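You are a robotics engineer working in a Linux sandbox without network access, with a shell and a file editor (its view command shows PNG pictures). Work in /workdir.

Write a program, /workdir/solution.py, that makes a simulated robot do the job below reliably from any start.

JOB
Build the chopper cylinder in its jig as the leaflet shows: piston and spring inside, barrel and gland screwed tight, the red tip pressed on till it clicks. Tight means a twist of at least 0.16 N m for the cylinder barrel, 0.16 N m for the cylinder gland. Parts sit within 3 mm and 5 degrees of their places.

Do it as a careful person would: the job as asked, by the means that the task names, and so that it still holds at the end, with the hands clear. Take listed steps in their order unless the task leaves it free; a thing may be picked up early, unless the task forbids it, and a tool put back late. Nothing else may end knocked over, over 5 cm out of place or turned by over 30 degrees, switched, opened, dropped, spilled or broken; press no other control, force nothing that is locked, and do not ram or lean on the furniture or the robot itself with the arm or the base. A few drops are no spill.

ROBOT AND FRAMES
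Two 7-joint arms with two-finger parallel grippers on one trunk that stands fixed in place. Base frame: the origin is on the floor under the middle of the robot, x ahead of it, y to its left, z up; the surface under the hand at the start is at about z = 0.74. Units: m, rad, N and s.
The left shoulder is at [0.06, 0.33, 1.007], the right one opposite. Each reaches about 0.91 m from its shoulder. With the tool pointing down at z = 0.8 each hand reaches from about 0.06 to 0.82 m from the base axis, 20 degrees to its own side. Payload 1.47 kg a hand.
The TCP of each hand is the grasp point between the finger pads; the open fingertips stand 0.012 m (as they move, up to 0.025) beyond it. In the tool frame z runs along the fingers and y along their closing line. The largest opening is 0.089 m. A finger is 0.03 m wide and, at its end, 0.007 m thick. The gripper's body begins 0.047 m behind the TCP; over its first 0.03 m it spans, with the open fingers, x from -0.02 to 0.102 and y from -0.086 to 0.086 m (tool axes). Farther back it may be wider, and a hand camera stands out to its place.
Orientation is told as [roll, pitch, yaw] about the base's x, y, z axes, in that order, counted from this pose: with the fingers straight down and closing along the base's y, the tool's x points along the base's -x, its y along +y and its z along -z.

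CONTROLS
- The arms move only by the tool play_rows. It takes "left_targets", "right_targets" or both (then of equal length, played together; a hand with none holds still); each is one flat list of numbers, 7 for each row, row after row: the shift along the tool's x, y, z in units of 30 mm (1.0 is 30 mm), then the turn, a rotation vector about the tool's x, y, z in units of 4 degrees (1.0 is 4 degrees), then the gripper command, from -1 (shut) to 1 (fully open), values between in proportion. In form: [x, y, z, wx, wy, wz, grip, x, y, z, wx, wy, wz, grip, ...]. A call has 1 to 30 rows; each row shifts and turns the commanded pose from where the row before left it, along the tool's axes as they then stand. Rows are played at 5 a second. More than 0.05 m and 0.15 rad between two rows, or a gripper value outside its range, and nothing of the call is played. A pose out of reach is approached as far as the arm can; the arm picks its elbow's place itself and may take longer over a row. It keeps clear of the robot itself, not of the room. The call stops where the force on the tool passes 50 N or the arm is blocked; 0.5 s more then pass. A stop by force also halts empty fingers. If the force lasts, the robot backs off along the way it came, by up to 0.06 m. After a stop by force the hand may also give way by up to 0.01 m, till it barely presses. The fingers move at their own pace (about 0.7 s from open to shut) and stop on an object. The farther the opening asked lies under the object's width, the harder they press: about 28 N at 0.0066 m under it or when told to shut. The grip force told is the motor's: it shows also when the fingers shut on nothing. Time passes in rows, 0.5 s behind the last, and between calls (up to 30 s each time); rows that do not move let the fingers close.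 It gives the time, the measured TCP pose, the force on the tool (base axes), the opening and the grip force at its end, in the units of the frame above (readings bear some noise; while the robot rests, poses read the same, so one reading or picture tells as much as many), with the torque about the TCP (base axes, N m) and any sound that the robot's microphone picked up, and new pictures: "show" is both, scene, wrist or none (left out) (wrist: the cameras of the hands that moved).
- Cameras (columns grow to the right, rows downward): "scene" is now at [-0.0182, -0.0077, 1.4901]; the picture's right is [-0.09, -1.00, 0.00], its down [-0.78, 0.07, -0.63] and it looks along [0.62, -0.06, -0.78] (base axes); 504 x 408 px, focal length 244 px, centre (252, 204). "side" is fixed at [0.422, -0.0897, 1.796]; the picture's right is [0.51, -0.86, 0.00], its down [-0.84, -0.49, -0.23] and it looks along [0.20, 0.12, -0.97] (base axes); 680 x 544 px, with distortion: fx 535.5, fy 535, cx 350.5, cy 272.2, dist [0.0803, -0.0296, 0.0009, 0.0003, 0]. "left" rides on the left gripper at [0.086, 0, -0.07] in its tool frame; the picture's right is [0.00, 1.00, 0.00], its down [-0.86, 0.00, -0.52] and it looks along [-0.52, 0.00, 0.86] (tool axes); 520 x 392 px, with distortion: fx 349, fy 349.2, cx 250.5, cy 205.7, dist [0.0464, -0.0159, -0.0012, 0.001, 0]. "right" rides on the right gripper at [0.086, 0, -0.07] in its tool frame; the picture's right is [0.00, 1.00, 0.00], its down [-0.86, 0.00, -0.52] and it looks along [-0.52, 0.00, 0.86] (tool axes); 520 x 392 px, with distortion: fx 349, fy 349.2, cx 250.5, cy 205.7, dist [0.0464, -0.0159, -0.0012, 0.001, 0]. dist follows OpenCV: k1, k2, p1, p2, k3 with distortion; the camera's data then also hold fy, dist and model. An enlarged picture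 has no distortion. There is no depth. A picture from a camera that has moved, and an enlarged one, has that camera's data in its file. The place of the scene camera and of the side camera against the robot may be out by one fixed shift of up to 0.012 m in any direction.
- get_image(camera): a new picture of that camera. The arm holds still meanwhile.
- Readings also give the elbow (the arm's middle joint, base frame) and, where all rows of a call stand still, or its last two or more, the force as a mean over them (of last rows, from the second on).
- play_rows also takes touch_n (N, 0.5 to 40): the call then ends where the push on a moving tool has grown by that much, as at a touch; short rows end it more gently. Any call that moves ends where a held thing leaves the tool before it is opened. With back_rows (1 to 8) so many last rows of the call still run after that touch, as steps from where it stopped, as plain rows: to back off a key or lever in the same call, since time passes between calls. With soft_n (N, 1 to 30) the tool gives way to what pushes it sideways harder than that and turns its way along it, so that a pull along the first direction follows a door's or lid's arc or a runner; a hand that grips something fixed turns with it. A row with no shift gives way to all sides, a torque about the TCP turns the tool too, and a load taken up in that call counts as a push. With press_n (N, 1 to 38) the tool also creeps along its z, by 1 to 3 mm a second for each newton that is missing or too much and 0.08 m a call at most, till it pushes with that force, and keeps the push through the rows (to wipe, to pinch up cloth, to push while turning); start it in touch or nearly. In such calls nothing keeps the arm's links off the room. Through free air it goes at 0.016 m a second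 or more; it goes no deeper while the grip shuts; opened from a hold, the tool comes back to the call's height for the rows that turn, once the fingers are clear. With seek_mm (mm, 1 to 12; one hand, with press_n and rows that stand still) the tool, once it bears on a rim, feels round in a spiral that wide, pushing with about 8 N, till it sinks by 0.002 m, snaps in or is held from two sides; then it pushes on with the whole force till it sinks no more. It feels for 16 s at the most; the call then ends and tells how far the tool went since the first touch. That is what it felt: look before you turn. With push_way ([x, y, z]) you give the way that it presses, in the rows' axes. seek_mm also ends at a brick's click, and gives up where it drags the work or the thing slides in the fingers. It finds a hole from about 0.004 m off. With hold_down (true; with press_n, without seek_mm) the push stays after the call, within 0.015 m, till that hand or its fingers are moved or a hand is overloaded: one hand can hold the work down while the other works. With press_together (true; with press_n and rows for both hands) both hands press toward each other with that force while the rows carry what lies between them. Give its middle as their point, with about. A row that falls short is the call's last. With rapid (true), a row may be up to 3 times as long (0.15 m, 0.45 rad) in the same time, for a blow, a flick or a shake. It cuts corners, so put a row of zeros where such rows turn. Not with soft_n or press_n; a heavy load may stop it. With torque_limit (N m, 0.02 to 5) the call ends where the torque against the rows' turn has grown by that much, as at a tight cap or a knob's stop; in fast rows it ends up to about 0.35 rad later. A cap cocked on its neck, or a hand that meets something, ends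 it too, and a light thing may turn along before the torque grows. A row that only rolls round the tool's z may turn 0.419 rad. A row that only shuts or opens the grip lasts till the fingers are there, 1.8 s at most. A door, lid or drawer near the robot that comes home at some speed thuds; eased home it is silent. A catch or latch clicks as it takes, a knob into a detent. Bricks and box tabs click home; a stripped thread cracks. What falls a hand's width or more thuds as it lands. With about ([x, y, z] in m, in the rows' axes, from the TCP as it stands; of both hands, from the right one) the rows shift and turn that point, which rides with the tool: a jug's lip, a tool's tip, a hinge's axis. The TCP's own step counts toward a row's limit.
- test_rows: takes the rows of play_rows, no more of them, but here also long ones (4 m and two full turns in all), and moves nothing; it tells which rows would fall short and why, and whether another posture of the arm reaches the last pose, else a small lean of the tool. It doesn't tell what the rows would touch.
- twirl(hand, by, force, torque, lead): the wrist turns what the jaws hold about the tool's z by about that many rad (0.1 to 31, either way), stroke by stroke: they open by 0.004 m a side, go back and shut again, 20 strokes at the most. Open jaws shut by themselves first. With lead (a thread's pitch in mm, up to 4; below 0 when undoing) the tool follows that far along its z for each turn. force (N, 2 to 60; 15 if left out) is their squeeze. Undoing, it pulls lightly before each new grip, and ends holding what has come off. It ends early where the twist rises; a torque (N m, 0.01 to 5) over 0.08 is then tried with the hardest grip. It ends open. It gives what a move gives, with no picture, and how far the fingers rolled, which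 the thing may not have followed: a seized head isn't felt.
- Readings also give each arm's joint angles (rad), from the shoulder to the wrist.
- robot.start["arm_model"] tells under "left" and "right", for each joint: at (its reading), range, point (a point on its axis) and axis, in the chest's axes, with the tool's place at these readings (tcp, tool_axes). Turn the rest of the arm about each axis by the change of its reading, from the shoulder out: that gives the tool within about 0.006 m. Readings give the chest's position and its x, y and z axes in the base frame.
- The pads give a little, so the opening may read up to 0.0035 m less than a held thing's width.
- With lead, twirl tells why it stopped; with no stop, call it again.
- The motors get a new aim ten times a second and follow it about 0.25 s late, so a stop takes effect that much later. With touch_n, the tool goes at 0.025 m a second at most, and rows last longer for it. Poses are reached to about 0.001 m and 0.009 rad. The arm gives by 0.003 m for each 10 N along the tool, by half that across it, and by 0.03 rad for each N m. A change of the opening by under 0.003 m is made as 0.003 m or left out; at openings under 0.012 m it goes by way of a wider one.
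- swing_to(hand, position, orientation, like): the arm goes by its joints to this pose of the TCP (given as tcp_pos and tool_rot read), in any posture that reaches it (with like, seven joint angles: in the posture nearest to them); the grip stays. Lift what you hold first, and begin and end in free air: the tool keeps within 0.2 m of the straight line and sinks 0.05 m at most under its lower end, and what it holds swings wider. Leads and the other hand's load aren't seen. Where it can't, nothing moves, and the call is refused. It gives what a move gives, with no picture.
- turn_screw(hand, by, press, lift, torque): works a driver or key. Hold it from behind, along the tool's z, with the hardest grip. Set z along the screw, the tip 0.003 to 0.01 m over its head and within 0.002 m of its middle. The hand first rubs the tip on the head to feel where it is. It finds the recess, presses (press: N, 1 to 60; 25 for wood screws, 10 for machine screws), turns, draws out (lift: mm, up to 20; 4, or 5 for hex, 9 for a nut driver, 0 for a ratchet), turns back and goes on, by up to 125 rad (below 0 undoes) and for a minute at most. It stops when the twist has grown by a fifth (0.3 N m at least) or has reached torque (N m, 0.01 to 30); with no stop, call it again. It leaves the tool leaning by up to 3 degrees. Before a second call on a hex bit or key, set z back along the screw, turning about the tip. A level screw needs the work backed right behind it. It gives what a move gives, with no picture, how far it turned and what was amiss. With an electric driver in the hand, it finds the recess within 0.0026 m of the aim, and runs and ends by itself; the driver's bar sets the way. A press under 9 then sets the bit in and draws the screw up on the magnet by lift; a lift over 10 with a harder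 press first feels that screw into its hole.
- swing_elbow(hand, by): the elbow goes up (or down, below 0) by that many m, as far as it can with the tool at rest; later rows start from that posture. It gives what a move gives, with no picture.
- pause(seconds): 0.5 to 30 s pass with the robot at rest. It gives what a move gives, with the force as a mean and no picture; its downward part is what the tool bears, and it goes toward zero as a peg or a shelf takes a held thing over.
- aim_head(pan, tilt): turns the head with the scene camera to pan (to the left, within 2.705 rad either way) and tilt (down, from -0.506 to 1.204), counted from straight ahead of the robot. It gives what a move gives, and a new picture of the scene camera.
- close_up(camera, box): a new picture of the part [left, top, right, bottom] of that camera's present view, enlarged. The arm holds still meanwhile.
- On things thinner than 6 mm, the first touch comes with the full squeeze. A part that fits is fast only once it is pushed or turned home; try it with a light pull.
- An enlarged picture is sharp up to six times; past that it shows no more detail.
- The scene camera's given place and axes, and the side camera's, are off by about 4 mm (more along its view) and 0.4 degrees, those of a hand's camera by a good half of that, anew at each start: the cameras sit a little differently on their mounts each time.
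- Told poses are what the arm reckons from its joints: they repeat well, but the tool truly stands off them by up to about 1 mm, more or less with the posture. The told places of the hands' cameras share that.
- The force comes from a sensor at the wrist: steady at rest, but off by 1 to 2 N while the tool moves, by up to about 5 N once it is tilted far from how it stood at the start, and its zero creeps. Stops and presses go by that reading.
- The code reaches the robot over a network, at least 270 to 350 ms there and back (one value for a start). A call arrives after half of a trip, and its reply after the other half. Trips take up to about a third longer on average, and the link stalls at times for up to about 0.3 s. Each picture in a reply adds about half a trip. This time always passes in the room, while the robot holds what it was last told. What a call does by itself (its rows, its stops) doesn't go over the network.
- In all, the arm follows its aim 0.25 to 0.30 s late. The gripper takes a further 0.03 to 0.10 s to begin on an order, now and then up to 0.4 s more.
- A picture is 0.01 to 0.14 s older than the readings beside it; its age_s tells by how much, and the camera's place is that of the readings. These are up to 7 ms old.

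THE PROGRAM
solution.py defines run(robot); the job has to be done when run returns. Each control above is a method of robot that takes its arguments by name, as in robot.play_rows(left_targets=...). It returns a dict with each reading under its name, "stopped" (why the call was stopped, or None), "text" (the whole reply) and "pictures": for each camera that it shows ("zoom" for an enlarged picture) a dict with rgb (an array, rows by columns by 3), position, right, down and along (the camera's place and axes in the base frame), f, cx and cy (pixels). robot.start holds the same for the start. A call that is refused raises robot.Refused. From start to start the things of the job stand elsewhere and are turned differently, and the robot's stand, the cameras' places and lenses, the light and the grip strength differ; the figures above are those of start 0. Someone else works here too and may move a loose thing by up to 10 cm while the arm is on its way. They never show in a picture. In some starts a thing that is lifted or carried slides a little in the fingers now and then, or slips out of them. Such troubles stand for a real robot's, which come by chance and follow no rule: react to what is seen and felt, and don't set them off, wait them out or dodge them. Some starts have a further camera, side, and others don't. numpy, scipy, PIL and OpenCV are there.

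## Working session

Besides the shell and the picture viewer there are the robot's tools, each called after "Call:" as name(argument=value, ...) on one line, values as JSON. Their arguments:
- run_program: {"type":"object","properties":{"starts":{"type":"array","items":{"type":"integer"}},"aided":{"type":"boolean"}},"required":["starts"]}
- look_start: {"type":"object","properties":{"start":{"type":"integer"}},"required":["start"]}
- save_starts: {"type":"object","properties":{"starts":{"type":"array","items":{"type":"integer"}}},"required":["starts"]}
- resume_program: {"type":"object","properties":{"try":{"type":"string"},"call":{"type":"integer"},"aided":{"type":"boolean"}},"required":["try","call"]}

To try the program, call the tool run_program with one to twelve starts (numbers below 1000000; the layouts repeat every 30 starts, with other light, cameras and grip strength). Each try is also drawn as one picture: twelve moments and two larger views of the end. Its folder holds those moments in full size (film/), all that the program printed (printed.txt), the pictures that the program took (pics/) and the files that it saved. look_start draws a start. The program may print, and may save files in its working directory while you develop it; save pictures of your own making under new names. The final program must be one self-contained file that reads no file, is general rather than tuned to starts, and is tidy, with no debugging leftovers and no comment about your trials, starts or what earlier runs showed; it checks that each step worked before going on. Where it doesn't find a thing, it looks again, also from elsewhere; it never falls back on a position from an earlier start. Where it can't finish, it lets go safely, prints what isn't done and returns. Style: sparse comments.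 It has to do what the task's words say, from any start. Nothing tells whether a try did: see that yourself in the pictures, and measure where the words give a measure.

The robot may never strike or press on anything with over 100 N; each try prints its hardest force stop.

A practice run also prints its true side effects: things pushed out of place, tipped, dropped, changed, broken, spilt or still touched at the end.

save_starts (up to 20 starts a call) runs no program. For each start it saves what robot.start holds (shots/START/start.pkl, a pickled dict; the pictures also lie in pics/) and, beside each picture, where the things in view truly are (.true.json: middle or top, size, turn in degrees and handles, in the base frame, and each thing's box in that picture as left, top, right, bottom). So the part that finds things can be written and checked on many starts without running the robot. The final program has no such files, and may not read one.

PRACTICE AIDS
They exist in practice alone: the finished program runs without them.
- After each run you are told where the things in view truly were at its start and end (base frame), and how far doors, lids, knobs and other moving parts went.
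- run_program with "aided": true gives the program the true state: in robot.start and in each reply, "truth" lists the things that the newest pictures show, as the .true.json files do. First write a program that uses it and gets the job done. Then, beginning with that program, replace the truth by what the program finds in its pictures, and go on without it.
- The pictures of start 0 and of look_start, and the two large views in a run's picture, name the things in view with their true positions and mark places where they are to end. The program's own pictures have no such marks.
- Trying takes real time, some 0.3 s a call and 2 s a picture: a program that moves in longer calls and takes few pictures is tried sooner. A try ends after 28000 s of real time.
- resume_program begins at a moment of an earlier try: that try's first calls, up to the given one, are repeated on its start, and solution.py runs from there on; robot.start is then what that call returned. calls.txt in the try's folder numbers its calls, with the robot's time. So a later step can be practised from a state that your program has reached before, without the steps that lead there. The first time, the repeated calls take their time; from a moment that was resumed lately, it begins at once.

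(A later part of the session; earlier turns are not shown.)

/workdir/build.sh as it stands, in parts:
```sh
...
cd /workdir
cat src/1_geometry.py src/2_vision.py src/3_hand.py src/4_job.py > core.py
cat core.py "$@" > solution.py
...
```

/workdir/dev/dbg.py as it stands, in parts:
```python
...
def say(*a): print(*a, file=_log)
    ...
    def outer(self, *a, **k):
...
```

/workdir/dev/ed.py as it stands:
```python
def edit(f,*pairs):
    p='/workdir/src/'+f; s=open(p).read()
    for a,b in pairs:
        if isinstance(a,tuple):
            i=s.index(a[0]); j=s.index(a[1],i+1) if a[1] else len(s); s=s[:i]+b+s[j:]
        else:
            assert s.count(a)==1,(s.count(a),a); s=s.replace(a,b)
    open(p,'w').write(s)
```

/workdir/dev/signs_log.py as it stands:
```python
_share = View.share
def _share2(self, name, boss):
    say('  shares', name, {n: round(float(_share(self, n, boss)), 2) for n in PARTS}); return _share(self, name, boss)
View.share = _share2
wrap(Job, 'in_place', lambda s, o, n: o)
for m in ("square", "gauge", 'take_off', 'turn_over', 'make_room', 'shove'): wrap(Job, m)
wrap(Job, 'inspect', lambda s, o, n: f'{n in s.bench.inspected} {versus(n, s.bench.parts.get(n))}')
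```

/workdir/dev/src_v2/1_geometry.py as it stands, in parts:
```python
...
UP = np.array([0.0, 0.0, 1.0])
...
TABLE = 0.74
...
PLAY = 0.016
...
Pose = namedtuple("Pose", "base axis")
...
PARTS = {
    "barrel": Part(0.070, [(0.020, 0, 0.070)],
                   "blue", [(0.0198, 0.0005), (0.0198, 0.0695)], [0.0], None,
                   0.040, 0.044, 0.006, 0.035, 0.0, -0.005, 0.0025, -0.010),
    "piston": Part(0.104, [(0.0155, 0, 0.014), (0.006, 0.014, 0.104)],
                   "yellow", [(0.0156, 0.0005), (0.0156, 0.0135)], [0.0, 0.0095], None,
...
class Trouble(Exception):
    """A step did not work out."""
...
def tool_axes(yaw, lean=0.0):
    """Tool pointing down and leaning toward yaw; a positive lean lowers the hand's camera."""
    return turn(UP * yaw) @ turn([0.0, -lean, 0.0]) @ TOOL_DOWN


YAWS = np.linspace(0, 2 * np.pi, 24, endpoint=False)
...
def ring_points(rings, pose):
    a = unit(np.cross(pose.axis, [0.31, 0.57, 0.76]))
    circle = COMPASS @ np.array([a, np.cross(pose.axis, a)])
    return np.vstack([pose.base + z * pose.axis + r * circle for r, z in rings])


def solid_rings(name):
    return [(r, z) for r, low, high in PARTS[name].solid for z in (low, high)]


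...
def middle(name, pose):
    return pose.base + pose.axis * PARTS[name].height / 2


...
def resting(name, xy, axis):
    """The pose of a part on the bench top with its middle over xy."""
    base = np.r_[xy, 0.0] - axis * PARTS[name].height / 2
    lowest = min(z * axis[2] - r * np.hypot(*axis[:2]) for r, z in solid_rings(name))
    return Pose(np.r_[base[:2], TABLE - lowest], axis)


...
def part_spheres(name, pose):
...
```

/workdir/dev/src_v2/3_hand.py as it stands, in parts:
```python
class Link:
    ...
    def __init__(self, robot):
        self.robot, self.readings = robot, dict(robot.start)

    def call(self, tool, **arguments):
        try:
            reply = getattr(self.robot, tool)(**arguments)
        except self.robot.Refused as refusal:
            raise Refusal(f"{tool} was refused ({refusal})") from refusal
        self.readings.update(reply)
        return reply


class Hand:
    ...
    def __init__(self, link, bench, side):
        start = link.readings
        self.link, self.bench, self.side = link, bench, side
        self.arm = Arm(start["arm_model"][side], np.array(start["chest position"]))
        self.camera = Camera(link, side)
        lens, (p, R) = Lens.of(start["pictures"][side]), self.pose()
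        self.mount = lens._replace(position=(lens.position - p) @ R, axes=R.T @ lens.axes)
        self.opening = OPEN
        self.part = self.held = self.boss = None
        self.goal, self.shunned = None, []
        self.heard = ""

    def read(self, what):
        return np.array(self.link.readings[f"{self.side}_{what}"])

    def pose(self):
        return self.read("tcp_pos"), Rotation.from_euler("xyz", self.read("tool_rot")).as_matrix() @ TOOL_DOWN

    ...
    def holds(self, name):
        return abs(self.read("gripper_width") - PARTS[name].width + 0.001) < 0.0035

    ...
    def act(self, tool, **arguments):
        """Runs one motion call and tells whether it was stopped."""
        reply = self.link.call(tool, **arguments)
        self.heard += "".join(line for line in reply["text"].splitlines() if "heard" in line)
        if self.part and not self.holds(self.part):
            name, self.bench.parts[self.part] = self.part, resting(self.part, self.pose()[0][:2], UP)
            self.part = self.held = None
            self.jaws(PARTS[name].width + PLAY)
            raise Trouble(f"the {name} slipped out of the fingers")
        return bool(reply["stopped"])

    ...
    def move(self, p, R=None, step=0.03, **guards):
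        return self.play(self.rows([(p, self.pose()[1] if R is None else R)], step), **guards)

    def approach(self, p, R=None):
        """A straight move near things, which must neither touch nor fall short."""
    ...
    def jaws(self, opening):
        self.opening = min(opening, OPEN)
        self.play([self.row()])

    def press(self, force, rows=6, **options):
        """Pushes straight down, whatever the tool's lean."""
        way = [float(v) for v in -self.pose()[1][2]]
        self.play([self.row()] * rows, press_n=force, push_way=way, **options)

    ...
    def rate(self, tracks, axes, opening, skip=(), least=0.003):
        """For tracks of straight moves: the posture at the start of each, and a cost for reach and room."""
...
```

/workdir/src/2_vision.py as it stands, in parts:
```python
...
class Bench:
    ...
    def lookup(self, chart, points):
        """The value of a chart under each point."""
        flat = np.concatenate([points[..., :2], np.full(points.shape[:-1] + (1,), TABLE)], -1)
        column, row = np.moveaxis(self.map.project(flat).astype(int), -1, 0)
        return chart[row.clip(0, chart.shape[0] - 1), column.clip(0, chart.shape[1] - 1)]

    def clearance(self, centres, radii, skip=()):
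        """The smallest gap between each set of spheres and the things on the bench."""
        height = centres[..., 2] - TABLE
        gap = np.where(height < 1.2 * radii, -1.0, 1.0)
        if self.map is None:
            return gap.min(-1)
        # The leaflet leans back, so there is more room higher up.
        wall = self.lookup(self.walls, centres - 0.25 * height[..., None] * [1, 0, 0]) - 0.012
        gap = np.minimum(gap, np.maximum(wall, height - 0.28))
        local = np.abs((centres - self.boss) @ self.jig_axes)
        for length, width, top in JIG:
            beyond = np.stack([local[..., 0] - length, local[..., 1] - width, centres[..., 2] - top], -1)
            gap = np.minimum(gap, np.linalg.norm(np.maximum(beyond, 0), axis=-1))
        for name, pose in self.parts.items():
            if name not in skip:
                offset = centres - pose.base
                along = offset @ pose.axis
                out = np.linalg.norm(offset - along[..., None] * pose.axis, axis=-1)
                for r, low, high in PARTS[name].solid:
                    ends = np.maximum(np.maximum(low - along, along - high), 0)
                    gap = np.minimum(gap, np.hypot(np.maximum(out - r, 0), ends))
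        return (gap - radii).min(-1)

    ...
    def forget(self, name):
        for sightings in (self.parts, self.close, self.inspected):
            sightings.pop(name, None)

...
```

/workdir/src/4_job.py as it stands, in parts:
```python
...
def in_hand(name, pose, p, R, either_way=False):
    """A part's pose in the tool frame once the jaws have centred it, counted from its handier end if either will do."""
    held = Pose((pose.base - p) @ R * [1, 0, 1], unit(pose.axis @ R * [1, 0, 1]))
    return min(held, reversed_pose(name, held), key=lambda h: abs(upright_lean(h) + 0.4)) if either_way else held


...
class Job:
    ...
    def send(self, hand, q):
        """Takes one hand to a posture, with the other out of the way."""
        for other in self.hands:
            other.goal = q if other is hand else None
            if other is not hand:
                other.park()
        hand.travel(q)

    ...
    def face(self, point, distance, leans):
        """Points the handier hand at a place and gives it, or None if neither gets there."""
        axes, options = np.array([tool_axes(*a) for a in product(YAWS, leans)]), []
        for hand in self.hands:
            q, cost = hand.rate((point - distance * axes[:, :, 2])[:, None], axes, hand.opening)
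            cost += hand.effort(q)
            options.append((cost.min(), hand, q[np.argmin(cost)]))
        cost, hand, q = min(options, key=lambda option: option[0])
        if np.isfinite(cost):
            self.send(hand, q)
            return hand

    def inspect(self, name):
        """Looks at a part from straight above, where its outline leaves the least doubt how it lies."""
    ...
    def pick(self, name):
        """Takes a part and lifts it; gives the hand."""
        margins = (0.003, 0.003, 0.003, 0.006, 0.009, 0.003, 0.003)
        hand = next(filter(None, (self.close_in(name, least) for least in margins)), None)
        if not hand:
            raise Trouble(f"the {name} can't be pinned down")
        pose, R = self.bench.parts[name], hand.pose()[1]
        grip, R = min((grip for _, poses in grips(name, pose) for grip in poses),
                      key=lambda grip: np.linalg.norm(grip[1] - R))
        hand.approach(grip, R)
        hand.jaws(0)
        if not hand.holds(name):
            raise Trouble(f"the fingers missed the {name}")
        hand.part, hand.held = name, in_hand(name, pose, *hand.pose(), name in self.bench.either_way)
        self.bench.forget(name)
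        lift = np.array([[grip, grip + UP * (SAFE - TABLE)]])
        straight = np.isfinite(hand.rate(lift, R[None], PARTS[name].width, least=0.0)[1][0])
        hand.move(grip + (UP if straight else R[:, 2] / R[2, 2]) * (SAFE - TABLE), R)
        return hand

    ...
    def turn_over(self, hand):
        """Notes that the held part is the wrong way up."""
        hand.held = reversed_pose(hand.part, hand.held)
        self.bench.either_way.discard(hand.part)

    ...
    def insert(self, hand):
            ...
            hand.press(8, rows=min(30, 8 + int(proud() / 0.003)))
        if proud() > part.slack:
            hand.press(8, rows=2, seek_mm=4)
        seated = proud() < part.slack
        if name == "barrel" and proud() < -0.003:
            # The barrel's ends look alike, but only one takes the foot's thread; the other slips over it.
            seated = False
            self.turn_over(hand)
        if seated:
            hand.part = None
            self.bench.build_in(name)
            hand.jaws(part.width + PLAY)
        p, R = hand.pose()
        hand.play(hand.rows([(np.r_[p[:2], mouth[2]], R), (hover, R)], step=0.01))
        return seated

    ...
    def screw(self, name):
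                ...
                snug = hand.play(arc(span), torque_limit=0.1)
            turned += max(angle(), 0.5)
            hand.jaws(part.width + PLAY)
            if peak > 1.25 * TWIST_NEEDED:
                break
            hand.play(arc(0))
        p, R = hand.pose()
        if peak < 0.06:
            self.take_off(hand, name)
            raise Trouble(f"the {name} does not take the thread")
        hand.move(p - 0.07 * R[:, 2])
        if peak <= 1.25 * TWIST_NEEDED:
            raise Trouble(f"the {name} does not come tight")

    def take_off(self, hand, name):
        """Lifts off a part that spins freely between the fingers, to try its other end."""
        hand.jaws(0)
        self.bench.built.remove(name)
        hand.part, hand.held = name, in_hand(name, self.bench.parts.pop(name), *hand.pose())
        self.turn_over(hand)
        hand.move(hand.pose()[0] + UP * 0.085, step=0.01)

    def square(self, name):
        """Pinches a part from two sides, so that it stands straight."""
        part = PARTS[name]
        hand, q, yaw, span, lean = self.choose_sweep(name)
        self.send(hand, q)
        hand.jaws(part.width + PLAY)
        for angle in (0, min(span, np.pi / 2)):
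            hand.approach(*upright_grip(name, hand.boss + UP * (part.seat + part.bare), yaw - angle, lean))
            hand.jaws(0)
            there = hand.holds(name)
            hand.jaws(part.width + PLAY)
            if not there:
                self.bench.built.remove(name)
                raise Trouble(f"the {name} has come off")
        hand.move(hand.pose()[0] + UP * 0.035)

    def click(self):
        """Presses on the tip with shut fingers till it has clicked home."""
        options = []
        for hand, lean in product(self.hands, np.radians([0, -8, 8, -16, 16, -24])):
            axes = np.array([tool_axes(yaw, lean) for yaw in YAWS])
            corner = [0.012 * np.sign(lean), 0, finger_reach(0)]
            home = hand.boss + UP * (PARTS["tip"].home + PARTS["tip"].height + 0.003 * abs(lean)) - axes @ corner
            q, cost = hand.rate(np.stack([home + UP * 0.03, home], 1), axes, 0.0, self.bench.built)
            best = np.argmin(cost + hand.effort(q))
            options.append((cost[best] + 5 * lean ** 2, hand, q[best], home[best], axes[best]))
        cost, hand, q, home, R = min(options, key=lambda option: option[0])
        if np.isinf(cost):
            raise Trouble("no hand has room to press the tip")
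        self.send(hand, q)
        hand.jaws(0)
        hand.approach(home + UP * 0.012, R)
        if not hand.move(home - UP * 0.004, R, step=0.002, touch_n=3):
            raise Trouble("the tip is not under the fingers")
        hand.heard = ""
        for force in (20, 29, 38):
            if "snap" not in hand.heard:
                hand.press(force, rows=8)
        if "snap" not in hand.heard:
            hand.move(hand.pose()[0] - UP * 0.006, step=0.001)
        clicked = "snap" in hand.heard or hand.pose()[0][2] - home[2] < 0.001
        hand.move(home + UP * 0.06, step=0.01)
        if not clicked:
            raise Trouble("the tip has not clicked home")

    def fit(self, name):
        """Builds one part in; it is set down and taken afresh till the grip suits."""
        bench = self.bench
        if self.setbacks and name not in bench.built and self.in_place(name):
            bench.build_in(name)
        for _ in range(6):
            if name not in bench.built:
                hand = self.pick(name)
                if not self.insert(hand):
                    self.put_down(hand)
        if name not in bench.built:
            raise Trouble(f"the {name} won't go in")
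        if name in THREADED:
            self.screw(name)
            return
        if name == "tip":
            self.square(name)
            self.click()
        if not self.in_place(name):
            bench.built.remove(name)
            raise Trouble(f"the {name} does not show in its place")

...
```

```bash
cd /workdir; python3 - <<'EOF'
exec(open('dev/ed.py').read())
edit('2_vision.py',
('''        wall = self.lookup(self.walls, centres - 0.25 * height[..., None] * [1, 0, 0]) - 0.012
        gap = np.minimum(gap, np.maximum(wall, height - 0.28))
''','''        wall = self.lookup(self.walls, centres - 0.25 * height[..., None] * [1, 0, 0])
        gap = np.minimum(gap, np.maximum(wall - np.minimum(0.005 + 0.07 * height, 0.012), height - 0.28))
'''))
edit('3_hand.py',
('''        self.robot, self.readings = robot, dict(robot.start)
''','''        self.robot, self.readings, self.heard = robot, dict(robot.start), ""
'''),
('''        self.readings.update(reply)
''','''        self.readings.update(reply)
        self.heard += "".join(line for line in reply["text"].splitlines() if "heard" in line)
'''),
('''        self.heard = ""

''','''
'''),
('''        self.heard += "".join(line for line in reply["text"].splitlines() if "heard" in line)
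        if self.part and not self.holds(self.part):
''','''        if self.part and self.read("gripper_width") < PARTS[self.part].width - 0.0045:
'''))
edit('4_job.py',
('''        self.send(hand, q)
        hand.approach(mouth, R)
''','''        self.send(hand, q)
        hand.approach(mouth, R)
        self.link.heard = ""
'''),
('''        if seated:
            hand.part = None
''','''        if name == "tip" and seated:
            self.press_home(hand)
        if seated:
            hand.part = None
'''),
('''            self.take_off(hand, name)
''','''            self.take_off(hand, name)
            self.turn_over(hand)
'''),
(('    def take_off(','    def square('),'''    def take_off(self, hand, name):
        """Lifts off a part between the fingers that has not gone on as it should."""
        self.bench.built.remove(name)
        self.bench.forget(name)
        hand.part, hand.held = name, in_hand(name, Pose(hand.boss + UP * PARTS[name].seat, UP), *hand.pose())
        hand.jaws(0)
        hand.move(hand.pose()[0] + UP * 0.085, step=0.01)

    def snapped(self):
        return "snap" in self.link.heard

    def press_home(self, hand):
        """Pushes harder and harder till the tip is heard to click, or the fingers slide over it."""
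        lowest = hand.pose()[0][2] - 0.011
        for force in (20, 29, 38):
            if not self.snapped() and hand.pose()[0][2] > lowest:
                hand.press(force, rows=8)

'''),
('''            there = hand.holds(name)
            hand.jaws(part.width + PLAY)
            if not there:
                self.bench.built.remove(name)
                raise Trouble(f"the {name} has come off")
''','''            if not hand.holds(name):
                self.take_off(hand, name)
                raise Trouble(f"the {name} does not sit straight")
            hand.jaws(part.width + PLAY)
'''),
('''        hand.heard = ""
        for force in (20, 29, 38):
            if "snap" not in hand.heard:
                hand.press(force, rows=8)
        if "snap" not in hand.heard:
            hand.move(hand.pose()[0] - UP * 0.006, step=0.001)
        clicked = "snap" in hand.heard or hand.pose()[0][2] - home[2] < 0.001
''','''        self.press_home(hand)
        if not self.snapped():
            hand.move(hand.pose()[0] - UP * 0.006, step=0.001)
        clicked = self.snapped() or hand.pose()[0][2] - home[2] < 0.001
'''),
('''        if name == "tip":
            self.square(name)
''','''        if name == "tip" and not self.snapped():
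            self.square(name)
'''))
EOF
sed -i "s/'shove'/'drag', 'press_home'/" dev/signs_log.py; ./build.sh dev/dbg.py dev/signs_log.py; awk 'length>120{print FILENAME": "FNR}' src/*.py; grep -h "heard" runs/02[0-8]*/log.txt | grep -o "heard[^|]*" | sort | uniq -c
```

```text
1486 solution.py
     41 heard: snap
      5 heard: snap 
     40 heard: thud
      1 heard: thud 
```

Call:
run_program(starts=[10,13,19,22,24,25,26,29,2,21], aided=true)

```text
start 10: the program ran to its end; ended at 618 s after 265 calls; force stops 0; side effects: none; picture: runs/029_start10/film.png
truly, at the start (base frame, m): piston with rod middle [0.783, 0.104, 0.792], turned -10.0 degrees; return spring middle [0.577, -0.177, 0.758], turned -51.0 degrees; cylinder barrel middle [0.43, 0.157, 0.76], turned -159.0 degrees; cylinder gland middle [0.759, -0.193, 0.753], turned 146.0 degrees; rod tip middle [0.54, -0.104, 0.749], turned 175.0 degrees; cylinder foot middle [0.624, 0.05, 0.768], turned -90.0 degrees
truly, at the end (base frame, m): piston with rod middle [0.63, 0.05, 0.836], turned -22.0 degrees; return spring middle [0.631, 0.05, 0.816], turned -10.0 degrees; cylinder barrel middle [0.63, 0.05, 0.809], turned 6.0 degrees; cylinder gland middle [0.63, 0.05, 0.849], turned -175.0 degrees; rod tip middle [0.63, 0.05, 0.887], turned -152.0 degrees
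The cylinder is built.

start 13: the program ran to its end; ended at 552 s after 239 calls; force stops 0; side effects: none; picture: runs/029_start13/film.png
truly, at the start (base frame, m): piston with rod middle [0.626, 0.163, 0.792], turned 122.0 degrees; return spring middle [0.708, -0.109, 0.758], turned -52.0 degrees; cylinder barrel middle [0.771, 0.024, 0.76], turned 39.0 degrees; cylinder gland middle [0.495, -0.267, 0.753], turned -128.0 degrees; rod tip middle [0.552, 0.076, 0.749], turned 72.0 degrees; cylinder foot middle [0.623, 0.0, 0.768], turned -90.0 degrees
truly, at the end (base frame, m): piston with rod middle [0.631, 0.0, 0.836], turned 86.0 degrees; return spring middle [0.632, 0.0, 0.816], turned -41.0 degrees; cylinder barrel middle [0.63, 0.0, 0.809], turned 151.0 degrees; cylinder gland middle [0.63, 0.0, 0.849], turned -31.0 degrees; rod tip middle [0.631, 0.0, 0.887], turned 75.0 degrees
The cylinder is built.

start 19: the program ran to its end; ended at 537 s after 220 calls; force stops 0; side effects: none; picture: runs/029_start19/film.png
truly, at the start (base frame, m): piston with rod middle [0.622, -0.146, 0.792], turned 98.0 degrees; return spring middle [0.651, -0.232, 0.758], turned 1.0 degrees; cylinder barrel middle [0.732, 0.054, 0.76], turned -128.0 degrees; cylinder gland middle [0.553, -0.195, 0.753], turned -128.0 degrees; rod tip middle [0.644, 0.312, 0.749], turned -82.0 degrees; cylinder foot middle [0.624, 0.05, 0.768], turned -90.0 degrees
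truly, at the end (base frame, m): piston with rod middle [0.63, 0.05, 0.836], turned 82.0 degrees; return spring middle [0.628, 0.049, 0.816], turned 43.0 degrees; cylinder barrel middle [0.63, 0.05, 0.809], turned -144.0 degrees; cylinder gland middle [0.63, 0.05, 0.849], turned -105.0 degrees; rod tip middle [0.63, 0.05, 0.887], turned -132.0 degrees
The cylinder is built.

start 22: the program ran to its end; ended at 561 s after 232 calls; force stops 0; side effects: none; picture: runs/029_start22/film.png
truly, at the start (base frame, m): piston with rod middle [0.677, 0.257, 0.792], turned 175.0 degrees; return spring middle [0.504, -0.091, 0.758], turned -168.0 degrees; cylinder barrel middle [0.566, 0.239, 0.76], turned -128.0 degrees; cylinder gland middle [0.737, -0.049, 0.753], turned -150.0 degrees; rod tip middle [0.634, -0.144, 0.749], turned 153.0 degrees; cylinder foot middle [0.623, 0.0, 0.768], turned -90.0 degrees
truly, at the end (base frame, m): piston with rod middle [0.63, 0.0, 0.836], turned 144.0 degrees; return spring middle [0.629, -0.001, 0.816], turned -163.0 degrees; cylinder barrel middle [0.63, 0.0, 0.809], turned -102.0 degrees; cylinder gland middle [0.63, 0.0, 0.849], turned -127.0 degrees; rod tip middle [0.63, 0.0, 0.887], turned -176.0 degrees
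The cylinder is built.

start 24: the program ran to its end; ended at 681 s after 295 calls; force stops 0; side effects: none; picture: runs/029_start24/film.png
truly, at the start (base frame, m): piston with rod middle [0.679, 0.161, 0.792], turned -69.0 degrees; return spring middle [0.558, -0.162, 0.758], turned 146.0 degrees; cylinder barrel middle [0.746, -0.032, 0.76], turned 113.0 degrees; cylinder gland middle [0.481, 0.065, 0.753], turned -77.0 degrees; rod tip middle [0.54, -0.115, 0.749], turned -82.0 degrees; cylinder foot middle [0.623, -0.05, 0.768], turned -90.0 degrees
truly, at the end (base frame, m): piston with rod middle [0.631, -0.05, 0.836], turned -87.0 degrees; return spring middle [0.631, -0.051, 0.816], turned 165.0 degrees; cylinder barrel middle [0.63, -0.05, 0.809], turned 158.0 degrees; cylinder gland middle [0.63, -0.05, 0.849], turned -81.0 degrees; rod tip middle [0.631, -0.05, 0.887], turned -87.0 degrees
Trying again: the piston slipped out of the fingers.
Trying again: the gland slipped out of the fingers.
The cylinder is built.

start 25: the program ran to its end; ended at 513 s after 220 calls; force stops 0; side effects: none; picture: runs/029_start25/film.png
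truly, at the start (base frame, m): piston with rod middle [0.633, 0.088, 0.792], turned -68.0 degrees; return spring middle [0.413, 0.026, 0.758], turned 28.0 degrees; cylinder barrel middle [0.479, -0.152, 0.76], turned 132.0 degrees; cylinder gland middle [0.689, -0.236, 0.753], turned -87.0 degrees; rod tip middle [0.57, -0.233, 0.749], turned 27.0 degrees; cylinder foot middle [0.623, -0.05, 0.768], turned -90.0 degrees
truly, at the end (base frame, m): piston with rod middle [0.63, -0.051, 0.836], turned -52.0 degrees; return spring middle [0.629, -0.051, 0.816], turned -3.0 degrees; cylinder barrel middle [0.63, -0.05, 0.809], turned -141.0 degrees; cylinder gland middle [0.63, -0.05, 0.849], turned -50.0 degrees; rod tip middle [0.63, -0.051, 0.887], turned 103.0 degrees
The cylinder is built.

start 26: the program ran to its end; ended at 593 s after 245 calls; force stops 0; side effects: none; picture: runs/029_start26/film.png
truly, at the start (base frame, m): piston with rod middle [0.809, -0.198, 0.792], turned 104.0 degrees; return spring middle [0.639, 0.066, 0.758], turned 78.0 degrees; cylinder barrel middle [0.528, -0.006, 0.76], turned -13.0 degrees; cylinder gland middle [0.484, -0.193, 0.753], turned 156.0 degrees; rod tip middle [0.606, -0.219, 0.749], turned 177.0 degrees; cylinder foot middle [0.673, -0.05, 0.768], turned -90.0 degrees
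truly, at the end (base frame, m): piston with rod middle [0.681, -0.051, 0.836], turned 103.0 degrees; return spring middle [0.679, -0.05, 0.816], turned 53.0 degrees; cylinder barrel middle [0.68, -0.05, 0.809], turned -147.0 degrees; cylinder gland middle [0.68, -0.05, 0.849], turned 159.0 degrees; rod tip middle [0.68, -0.051, 0.887], turned 163.0 degrees
The cylinder is built.

start 29: the program ran to its end; ended at 591 s after 244 calls; force stops 0; side effects: none; picture: runs/029_start29/film.png
truly, at the start (base frame, m): piston with rod middle [0.56, 0.336, 0.792], turned 126.0 degrees; return spring middle [0.728, 0.06, 0.758], turned 90.0 degrees; cylinder barrel middle [0.661, 0.308, 0.76], turned 97.0 degrees; cylinder gland middle [0.576, -0.066, 0.753], turned 22.0 degrees; rod tip middle [0.677, -0.208, 0.749], turned -113.0 degrees; cylinder foot middle [0.624, 0.1, 0.768], turned -90.0 degrees
truly, at the end (base frame, m): piston with rod middle [0.629, 0.1, 0.836], turned 126.0 degrees; return spring middle [0.63, 0.1, 0.816], turned 120.0 degrees; cylinder barrel middle [0.63, 0.1, 0.809], turned -145.0 degrees; cylinder gland middle [0.63, 0.1, 0.849], turned 59.0 degrees; rod tip middle [0.629, 0.1, 0.887], turned -100.0 degrees
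The cylinder is built.

start 2: the program ran to its end; ended at 514 s after 220 calls; force stops 0; side effects: none; picture: runs/029_start2/film.png
truly, at the start (base frame, m): piston with rod middle [0.673, 0.071, 0.792], turned 33.0 degrees; return spring middle [0.695, -0.296, 0.758], turned -95.0 degrees; cylinder barrel middle [0.57, -0.005, 0.76], turned 168.0 degrees; cylinder gland middle [0.763, -0.287, 0.753], turned -124.0 degrees; rod tip middle [0.803, 0.034, 0.749], turned -35.0 degrees
truly, at the end (base frame, m): piston with rod middle [0.68, -0.05, 0.836], turned 34.0 degrees; return spring middle [0.68, -0.05, 0.816], turned -81.0 degrees; cylinder barrel middle [0.68, -0.05, 0.809], turned -144.0 degrees; cylinder gland middle [0.68, -0.05, 0.849], turned -84.0 degrees; rod tip middle [0.68, -0.05, 0.887], turned -48.0 degrees
The cylinder is built.

start 21: the program ran to its end; ended at 685 s after 295 calls; force stops 0; side effects: none; picture: runs/029_start21/film.png
truly, at the start (base frame, m): piston with rod middle [0.635, 0.271, 0.792], turned -57.0 degrees; return spring middle [0.747, -0.16, 0.758], turned 133.0 degrees; cylinder barrel middle [0.576, 0.165, 0.76], turned -176.0 degrees; cylinder gland middle [0.63, -0.039, 0.753], turned 136.0 degrees; rod tip middle [0.522, -0.24, 0.749], turned -150.0 degrees; cylinder foot middle [0.723, -0.05, 0.768], turned -90.0 degrees
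truly, at the end (base frame, m): piston with rod middle [0.73, -0.05, 0.836], turned -77.0 degrees; return spring middle [0.731, -0.051, 0.816], turned 102.0 degrees; cylinder barrel middle [0.73, -0.05, 0.809], turned -149.0 degrees; cylinder gland middle [0.73, -0.05, 0.849], turned 111.0 degrees; rod tip middle [0.73, -0.05, 0.887], turned -136.0 degrees
Trying again: the barrel slipped out of the fingers.
Trying again: the barrel slipped out of the fingers.
The cylinder is built.
```

```bash
cd /workdir; for d in runs/029*; do echo $d; grep -B2 -A9 -m1 "> press_home" $d/log.txt | grep "^      \[\|^> sq" | cut -c7-170; grep "snap" $d/log.txt | cut -c7-150; done; grep -h "shares tip" runs/029*/log.txt | cut -c1-120 | sort | uniq -c
```

```text
runs/029_start10
[257] 601.8 play_ l n=8 {'touch_n': 3} p=[0.6306, 0.0491, 0.9145] F=[-0.1, -0.2, 1.7] Tz=0.02 w=0.0216 stopped in row 6 (left hand): the force on the tool changed b
[258] 604.3 play_ l n=8 {'press_n': 8} p=[0.6309, 0.0488, 0.9137] F=[-0.7, 0.2, 7.8] Tz=0.02 w=0.0216 
[259] 606.8 play_ l n=8 {'press_n': 20} p=[0.6315, 0.0488, 0.9111] F=[-4.2, 1.9, 19.2] Tz=0.01 w=0.0216 
[260] 609.2 play_ l n=8 {'press_n': 29} p=[0.6332, 0.0488, 0.9043] F=[-6.3, 4.0, 28.3] Tz=0.02 w=0.0213 heard: snap
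[261] 611.6 play_ l n=1  p=[0.6331, 0.049, 0.9044] F=[0.1, -0.3, 1.2] Tz=0.02 w=0.0377 
[262] 613.6 play_ l n=6  p=[0.6273, 0.0494, 0.923] F=[-0.2, 0.1, 1.3] Tz=0.01 w=0.0377 
[263] 614.9 swing l n=0  p=[0.6309, 0.0495, 0.9537] F=[0.1, -0.4, 1.5] Tz=0.01 w=0.0377 
[264] picture left in_place tip
[260] 609.2 play_ l n=8 {'press_n': 29} p=[0.6332, 0.0488, 0.9043] F=[-6.3, 4.0, 28.3] Tz=0.02 w=0.0213 heard: snap
runs/029_start13
[230] 536.5 play_ r n=8 {'touch_n': 3} p=[0.6297, 0.0004, 0.9137] F=[0.0, -0.1, -0.5] Tz=0.0 w=0.0213 stopped in row 6 (right hand): the force on the tool changed b
[231] 538.9 play_ r n=8 {'press_n': 8} p=[0.6303, 0.0003, 0.9125] F=[-3.2, -2.1, 8.3] Tz=0.01 w=0.0213 
[232] 541.3 play_ r n=8 {'press_n': 20} p=[0.632, 0.0003, 0.9102] F=[-5.3, -4.5, 20.2] Tz=-0.02 w=0.0213 
[233] 543.7 play_ r n=8 {'press_n': 29} p=[0.6324, 0.0001, 0.9042] F=[-7.5, -6.3, 28.5] Tz=-0.03 w=0.0213 heard: snap
[234] 545.8 play_ r n=1  p=[0.6324, -0.0001, 0.9043] F=[0.1, -0.1, -0.1] Tz=0.0 w=0.0375 
[235] 547.8 play_ r n=6  p=[0.628, 0.0017, 0.9214] F=[0.3, 0.0, -0.2] Tz=-0.01 w=0.0375 
[236] 548.9 swing r n=0  p=[0.6211, 0.0049, 0.9516] F=[-0.2, -0.5, -0.4] Tz=0.01 w=0.0375 
[237] picture right in_place tip
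[233] 543.7 play_ r n=8 {'press_n': 29} p=[0.6324, 0.0001, 0.9042] F=[-7.5, -6.3, 28.5] Tz=-0.03 w=0.0213 heard: snap
runs/029_start19
[211] 520.7 play_ l n=9 {'touch_n': 3} p=[0.6299, 0.0505, 0.9141] F=[0.7, 0.2, 0.1] Tz=0.01 w=0.0216 stopped in row 6 (left hand): the force on the tool changed by 
[212] 523.1 play_ l n=8 {'press_n': 8} p=[0.6304, 0.0499, 0.913] F=[0.1, 0.4, 7.8] Tz=0.0 w=0.0216 
[213] 525.6 play_ l n=8 {'press_n': 20} p=[0.6313, 0.0494, 0.9103] F=[-4.2, 2.9, 19.5] Tz=0.0 w=0.0216 
[214] 528.1 play_ l n=8 {'press_n': 29} p=[0.6325, 0.0485, 0.9006] F=[-6.3, 3.7, 28.2] Tz=0.02 w=0.0216 heard: snap
[215] 530.3 play_ l n=1  p=[0.6325, 0.0486, 0.9009] F=[0.5, 0.4, 0.2] Tz=0.0 w=0.0384 
[216] 532.3 play_ l n=6  p=[0.6278, 0.0519, 0.9232] F=[0.7, 0.0, 0.1] Tz=-0.01 w=0.0384 
[217] 533.6 swing l n=0  p=[0.6305, 0.0499, 0.9539] F=[0.7, -0.6, -0.1] Tz=0.0 w=0.0384 
[218] picture left in_place tip
[214] 528.1 play_ l n=8 {'press_n': 29} p=[0.6325, 0.0485, 0.9006] F=[-6.3, 3.7, 28.2] Tz=0.02 w=0.0216 heard: snap
runs/029_start2
[212] 494.8 play_ l n=4 {'touch_n': 3} p=[0.6743, -0.0472, 0.9254] F=[-2.1, -0.3, -0.3] Tz=0.11 w=0.0216 
[213] 497.0 play_ l n=9 {'touch_n': 3} p=[0.6744, -0.0468, 0.9181] F=[-2.0, -0.1, -0.4] Tz=0.09 w=0.0216 stopped in row 7 (left hand): the force on the tool changed
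[214] 499.4 play_ l n=8 {'press_n': 20} p=[0.6767, -0.0472, 0.9103] F=[-6.6, 3.3, 17.6] Tz=0.11 w=0.0216 heard: snap
[215] 501.6 play_ l n=1  p=[0.6756, -0.047, 0.9103] F=[-1.6, -0.6, -0.5] Tz=0.1 w=0.0376 
[216] 503.6 play_ l n=6  p=[0.6735, -0.0469, 0.9321] F=[-1.8, -0.1, -0.8] Tz=0.08 w=0.0376 
[217] 506.3 swing l n=0  p=[0.2475, 0.5487, 0.9976] F=[-1.2, -0.2, -0.9] Tz=0.03 w=0.0376 
[218] 509.6 swing r n=0  p=[0.6704, -0.0583, 0.9537] F=[-0.5, 0.2, 0.9] Tz=-0.01 w=0.058 
[219] picture right in_place tip
[214] 499.4 play_ l n=8 {'press_n': 20} p=[0.6767, -0.0472, 0.9103] F=[-6.6, 3.3, 17.6] Tz=0.11 w=0.0216 heard: snap
runs/029_start21
[287] 667.7 play_ r n=9 {'touch_n': 3} p=[0.7275, -0.0531, 0.9171] F=[-0.5, 0.7, -0.2] Tz=-0.02 w=0.0212 stopped in row 6 (right hand): the force on the tool change
[288] 670.3 play_ r n=8 {'press_n': 8} p=[0.7277, -0.053, 0.9155] F=[-3.0, 0.6, 7.1] Tz=-0.02 w=0.0212 
[289] 672.7 play_ r n=8 {'press_n': 20} p=[0.7288, -0.0527, 0.9132] F=[-5.2, -0.1, 19.2] Tz=-0.03 w=0.0212 
[290] 675.2 play_ r n=8 {'press_n': 29} p=[0.7309, -0.0522, 0.907] F=[-6.9, -1.8, 29.1] Tz=-0.04 w=0.0212 heard: snap
[291] 677.4 play_ r n=1  p=[0.7304, -0.0524, 0.907] F=[0.1, 0.6, -0.6] Tz=-0.02 w=0.0374 
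[292] 679.5 play_ r n=6  p=[0.7242, -0.0542, 0.9183] F=[-0.1, 0.6, -0.6] Tz=-0.04 w=0.0374 
[293] 681.1 swing r n=0  p=[0.7193, -0.054, 0.9536] F=[-0.1, 0.7, -0.7] Tz=-0.02 w=0.0374 
[294] picture right in_place tip
[290] 675.2 play_ r n=8 {'press_n': 29} p=[0.7309, -0.0522, 0.907] F=[-6.9, -1.8, 29.1] Tz=-0.04 w=0.0212 heard: snap
runs/029_start22
[225] 547.5 play_ r n=4 {'touch_n': 3} p=[0.6303, -0.0007, 0.9201] F=[0.3, -0.4, 0.3] Tz=-0.01 w=0.022 
[226] 549.7 play_ r n=8 {'touch_n': 3} p=[0.6302, -0.0003, 0.9136] F=[0.4, -0.2, -0.6] Tz=-0.01 w=0.022 stopped in row 7 (right hand): the force on the tool changed
[227] 552.2 play_ r n=8 {'press_n': 20} p=[0.6314, 0.0003, 0.906] F=[-4.4, -3.3, 18.7] Tz=-0.02 w=0.022 heard: snap
[228] 554.0 play_ r n=1  p=[0.6319, 0.0006, 0.9056] F=[0.1, -0.6, -0.4] Tz=-0.02 w=0.0381 
[229] 556.1 play_ r n=6  p=[0.6283, -0.0003, 0.9304] F=[0.1, -0.6, 0.1] Tz=-0.02 w=0.0381 
[230] 557.4 swing r n=0  p=[0.6294, -0.0006, 0.9537] F=[0.3, -0.4, -0.4] Tz=-0.03 w=0.0381 
[231] picture right in_place tip
[227] 552.2 play_ r n=8 {'press_n': 20} p=[0.6314, 0.0003, 0.906] F=[-4.4, -3.3, 18.7] Tz=-0.02 w=0.022 heard: snap
runs/029_start24
[287] 666.9 play_ r n=4 {'touch_n': 3} p=[0.6288, -0.0499, 0.9209] F=[-0.3, -0.1, 0.0] Tz=0.03 w=0.0215 
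[288] 669.0 play_ r n=9 {'touch_n': 3} p=[0.6282, -0.0497, 0.9142] F=[-0.2, 0.0, 0.2] Tz=0.02 w=0.0215 stopped in row 6 (right hand): the force on the tool changed 
[289] 671.5 play_ r n=8 {'press_n': 20} p=[0.6299, -0.0496, 0.9057] F=[-5.5, -3.6, 18.8] Tz=0.01 w=0.0215 heard: snap
[290] 673.6 play_ r n=1  p=[0.6292, -0.0498, 0.9056] F=[-0.2, -0.1, 0.1] Tz=0.03 w=0.0376 
[291] 675.7 play_ r n=6  p=[0.6284, -0.0504, 0.9316] F=[-0.2, 0.1, 0.0] Tz=0.0 w=0.0376 
[292] 676.9 swing r n=0  p=[0.6289, -0.0504, 0.9539] F=[-0.4, 0.0, 0.0] Tz=0.01 w=0.0376 
[293] picture right in_place tip
[289] 671.5 play_ r n=8 {'press_n': 20} p=[0.6299, -0.0496, 0.9057] F=[-5.5, -3.6, 18.8] Tz=0.01 w=0.0215 heard: snap
runs/029_start25
[212] 499.1 play_ r n=4 {'touch_n': 3} p=[0.629, -0.047, 0.9234] F=[-0.1, 0.1, 0.2] Tz=0.01 w=0.0212 
[213] 501.3 play_ r n=9 {'touch_n': 3} p=[0.6291, -0.0461, 0.9166] F=[0.3, 0.7, -0.1] Tz=0.01 w=0.0212 stopped in row 7 (right hand): the force on the tool changed 
[214] 503.8 play_ r n=8 {'press_n': 20} p=[0.63, -0.0456, 0.9088] F=[-3.6, -0.2, 20.3] Tz=-0.01 w=0.0212 heard: snap
[215] 505.5 play_ r n=1  p=[0.6305, -0.0459, 0.9088] F=[0.1, 0.1, 0.3] Tz=0.0 w=0.0374 
[216] 507.8 play_ r n=6  p=[0.628, -0.0473, 0.934] F=[-0.2, -0.1, 0.1] Tz=0.01 w=0.0374 
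[217] 509.2 swing r n=0  p=[0.6293, -0.0412, 0.9535] F=[0.0, 0.0, 0.2] Tz=0.01 w=0.0374 
[218] picture right in_place tip
[214] 503.8 play_ r n=8 {'press_n': 20} p=[0.63, -0.0456, 0.9088] F=[-3.6, -0.2, 20.3] Tz=-0.01 w=0.0212 heard: snap
runs/029_start26
[238] 579.2 play_ r n=4 {'touch_n': 3} p=[0.6806, -0.0507, 0.921] F=[0.2, 0.1, 0.6] Tz=0.02 w=0.0216 
[239] 581.2 play_ r n=8 {'touch_n': 3} p=[0.6804, -0.0506, 0.9147] F=[-0.1, 0.2, 0.5] Tz=0.0 w=0.0216 stopped in row 6 (right hand): the force on the tool changed b
[240] 583.7 play_ r n=8 {'press_n': 20} p=[0.6817, -0.0504, 0.907] F=[-5.8, -2.4, 18.8] Tz=-0.02 w=0.0216 heard: snap
[241] 586.0 play_ r n=1  p=[0.681, -0.05, 0.9071] F=[0.2, 0.1, 0.4] Tz=0.01 w=0.0376 
[242] 588.2 play_ r n=6  p=[0.6802, -0.0513, 0.9305] F=[0.4, 0.1, 0.3] Tz=0.01 w=0.0376 
[243] 589.5 swing r n=0  p=[0.6804, -0.0606, 0.9537] F=[0.0, 0.0, 0.4] Tz=-0.01 w=0.0376 
[244] picture right in_place tip
[240] 583.7 play_ r n=8 {'press_n': 20} p=[0.6817, -0.0504, 0.907] F=[-5.8, -2.4, 18.8] Tz=-0.02 w=0.0216 heard: snap
runs/029_start29
[236] 572.9 play_ r n=4 {'touch_n': 3} p=[0.6259, 0.0982, 0.9228] F=[-0.5, -0.9, 0.9] Tz=0.04 w=0.0215 
[237] 575.0 play_ r n=8 {'touch_n': 3} p=[0.6261, 0.0984, 0.9163] F=[-0.4, -0.9, 0.3] Tz=0.04 w=0.0215 stopped in row 7 (right hand): the force on the tool changed 
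[238] 577.4 play_ r n=8 {'press_n': 20} p=[0.6278, 0.0991, 0.9083] F=[-5.8, -5.3, 17.9] Tz=0.05 w=0.0215 heard: snap
[239] 579.5 play_ r n=1  p=[0.6271, 0.0989, 0.9081] F=[-0.3, -0.8, 0.6] Tz=0.04 w=0.0376 
[240] 581.5 play_ r n=6  p=[0.6255, 0.0983, 0.9322] F=[0.2, -0.6, 0.5] Tz=0.03 w=0.0376 
[241] 584.4 swing r n=0  p=[0.2478, -0.5489, 0.9975] F=[-0.7, -0.8, 0.4] Tz=0.02 w=0.0376 
[242] 587.5 swing l n=0  p=[0.629, 0.1127, 0.9533] F=[0.2, -0.3, -0.1] Tz=0.01 w=0.0581 
[243] picture left in_place tip
[238] 577.4 play_ r n=8 {'press_n': 20} p=[0.6278, 0.0991, 0.9083] F=[-5.8, -5.3, 17.9] Tz=0.05 w=0.0215 heard: snap
      2   shares tip {'barrel': 0.0, 'piston': 0.0, 'spring': 0.0, 'gland': 0.38, 'tip': 1.0}
      3   shares tip {'barrel': 0.0, 'piston': 0.0, 'spring': 0.0, 'gland': 0.42, 'tip': 1.0}
      1   shares tip {'barrel': 0.0, 'piston': 0.0, 'spring': 0.0, 'gland': 0.44, 'tip': 1.0}
      1   shares tip {'barrel': 0.0, 'piston': 0.0, 'spring': 0.0, 'gland': 0.45, 'tip': 1.0}
      1   shares tip {'barrel': 0.0, 'piston': 0.0, 'spring': 0.0, 'gland': 0.46, 'tip': 1.0}
      2   shares tip {'barrel': 0.01, 'piston': 0.0, 'spring': 0.0, 'gland': 0.46, 'tip': 1.0}
```

```bash
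cd /workdir; sed -n '255,266p' runs/029_start10/calls.txt | cut -c1-200; cat > dev/z5.py <<'EOF'
def run(robot):
    g = 2 * 0.038 / 0.0888 - 1
    print(robot.start['left_tcp_pos'], robot.start['left_contact_force'], robot.start['left_gripper_width'])
    for rows in ([0,0,0,0,0,0,g], [0,0,0,0,0,0,g]*3, [0,0,-0.033,0,0,0,g], [0,0,-0.033,0,0,0,g], [0,0,-0.2,0,0,0,g], [0,0,-0.2,0,0,0,g]*3, [0,0,0,0,0,0,g]*3):
        r = robot.play_rows(left_targets=rows)
        print(len(rows)//7, rows[2], r['left_tcp_pos'], r['left_contact_force'], r['left_gripper_width'], r['stopped'])
    print(r['text'])
EOF
cp dev/z5.py solution.py
```

```text
255 598.2 s play_rows
256 599.9 s play_rows
257 601.8 s play_rows
258 604.3 s play_rows
259 606.8 s play_rows
260 609.2 s play_rows
261 611.6 s play_rows
262 613.6 s play_rows
263 614.9 s swing_to
264 615.2 s close_up
265 617.9 s swing_to
```

Call:
resume_program(try="029_start10", call=260, aided=true)

```text
start 10: the program ran to its end; ended at 619 s after 7 calls; force stops 0; side effects: none; picture: runs/030_start10/film.png
truly, at the start (base frame, m): piston with rod middle [0.783, 0.104, 0.792], turned -10.0 degrees; return spring middle [0.577, -0.177, 0.758], turned -51.0 degrees; cylinder barrel middle [0.43, 0.157, 0.76], turned -159.0 degrees; cylinder gland middle [0.759, -0.193, 0.753], turned 146.0 degrees; rod tip middle [0.54, -0.104, 0.749], turned 175.0 degrees; cylinder foot middle [0.624, 0.05, 0.768], turned -90.0 degrees
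truly, at the end (base frame, m): piston with rod middle [0.63, 0.05, 0.836], turned -22.0 degrees; return spring middle [0.631, 0.05, 0.816], turned -10.0 degrees; cylinder barrel middle [0.63, 0.05, 0.809], turned 6.0 degrees; cylinder gland middle [0.63, 0.05, 0.849], turned -175.0 degrees; rod tip middle [0.63, 0.05, 0.887], turned -152.0 degrees; cylinder foot middle [0.623, 0.05, 0.768], turned -91.0 degrees; leaflet middle [0.95, 0.015, 0.873], turned -95.0 degrees
[0.6331, 0.0485, 0.9043] [-6.3, 4.0, 28.3] 0.0213
1 0 [0.633, 0.0487, 0.9044] [0.1, -0.3, 1.2] 0.0377 None
3 0 [0.633, 0.0487, 0.9044] [0.0, -0.3, 1.2] 0.0377 None
1 -0.033 [0.6302, 0.0493, 0.8833] [0.3, 0.0, 3.2] 0.0377 None
1 -0.033 [0.63, 0.0495, 0.8834] [0.2, 0.0, 2.4] 0.0377 None
1 -0.2 [0.6299, 0.0496, 0.8894] [-0.1, -0.1, 0.9] 0.0377 None
3 -0.2 [0.6301, 0.0495, 0.9079] [0.1, -0.4, 1.3] 0.0377 None
3 0 [0.63, 0.0494, 0.9075] [0.0, -0.4, 1.3] 0.0377 None
time: 619.2
left_tcp_pos: [0.63, 0.0494, 0.9075]
left_tool_rot: [-0.005, -0.002, 2.878]
left_contact_force: [0.0, -0.4, 1.3]
left_mean force: [-0.01, -0.35, 1.24]
left_torque: [0.08, 0.01, 0.01]
left_gripper_width: 0.0377
left_gripper_force: 0.1
left_joint angles: [0.452, 0.625, 0.009, 1.339, -0.01, 1.182, 0.201]
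left_elbow: [0.2519, 0.2361, 1.214]
right_tcp_pos: [0.248, -0.549, 0.9979]
right_tool_rot: [0.0, -0.004, 2.555]
right_contact_force: [0.2, 0.3, 0.4]
right_mean force: [0.18, 0.22, 0.38]
right_torque: [-0.07, 0.04, -0.02]
right_gripper_width: 0.0588
right_gripper_force: 0.0
right_joint angles: [-0.876, -0.653, 0.012, 2.522, 0.007, 1.278, -0.281]
right_elbow: [-0.0271, -0.2248, 1.2719]
left joints allow a turn about the tool's z of: [3.491, -3.142]
chest position: [-0.0, 0.0001, 1.007]
chest axes: [[1.0, 0.0, 0.0], [0.0, 1.0, 0.0], [0.0, 0.0, 1.0]]
head pan, tilt: [0.0, 0.848]
```

```bash
cd /workdir; python3 - <<'EOF'
exec(open('dev/ed.py').read())
edit('4_job.py',
('''            self.press_home(hand)
        if seated:
''','''            self.press_home(hand)
            # Unless the push is eased first, the fingers plunge once they are open.
            hand.press(3)
        if seated:
'''))
EOF
cat > dev/drops2.py <<'EOF'
_pick = Job.pick
_dropped = set()
def _pick2(self, name):
    hand = _pick(self, name)
    if name in _dropped:
        return hand
    _dropped.add(name)
    b = self.bench
    rng = np.random.default_rng(int(abs(hand.pose()[0][0]) * 1e5))
    where = 'wall' if rng.random() < 0.65 else 'jig'
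    for _ in range(400):
        spot = np.array([rng.uniform(.5, .85), rng.uniform(-.3, .3), TABLE + 0.02])
        loc = np.abs((spot - b.boss) @ b.jig_axes); r = 0.02 + PARTS[name].height / 3
        d = b.lookup(b.walls, spot) if where == 'wall' else np.hypot(max(loc[0] - .064, 0), max(loc[1] - .042, 0))
        if not r - 0.01 < d < r + 0.005: continue
        axes = np.array([tool_axes(y, rng.uniform(-0.9, 0.9)) for y in YAWS])
        body = ring_points(solid_rings(name), hand.held)
        low = (body @ axes.transpose(0, 2, 1))[:, :, 2].min(1)
        p = spot * [1, 1, 0] - axes @ middle(name, hand.held) * [1, 1, 0] + np.outer(TABLE + 0.02 - low, UP)
        tracks = np.stack([p - axes[:, :, 2] * 0.08 + UP * 0.04, p], 1)
        q, cost = hand.rate(tracks, axes, PARTS[name].width + 0.016)
        balls = part_spheres(name, hand.held)
        cost[b.clearance(p[:, None] + balls[:, :3] @ axes.transpose(0, 2, 1), balls[:, 3]) < 0] = np.inf
        if np.isfinite(cost).any(): break
    else:
        return hand
    k = np.argmin(cost)
    self.send(hand, q[k]); hand.approach(p[k], axes[k])
    say('HARNESS drops', name, where)
    hand.jaws(PARTS[name].width + 0.008) if False else None
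    part = hand.part; hand.part = None
    hand.jaws(PARTS[name].width + 0.016); b.parts[name] = resting(name, hand.pose()[0][:2], UP)
    raise Trouble(f'harness dropped the {name} by the {where}')
Job.pick = _pick2
EOF
./build.sh dev/dbg.py dev/signs_log.py dev/drops2.py
```

```text
1522 solution.py
```

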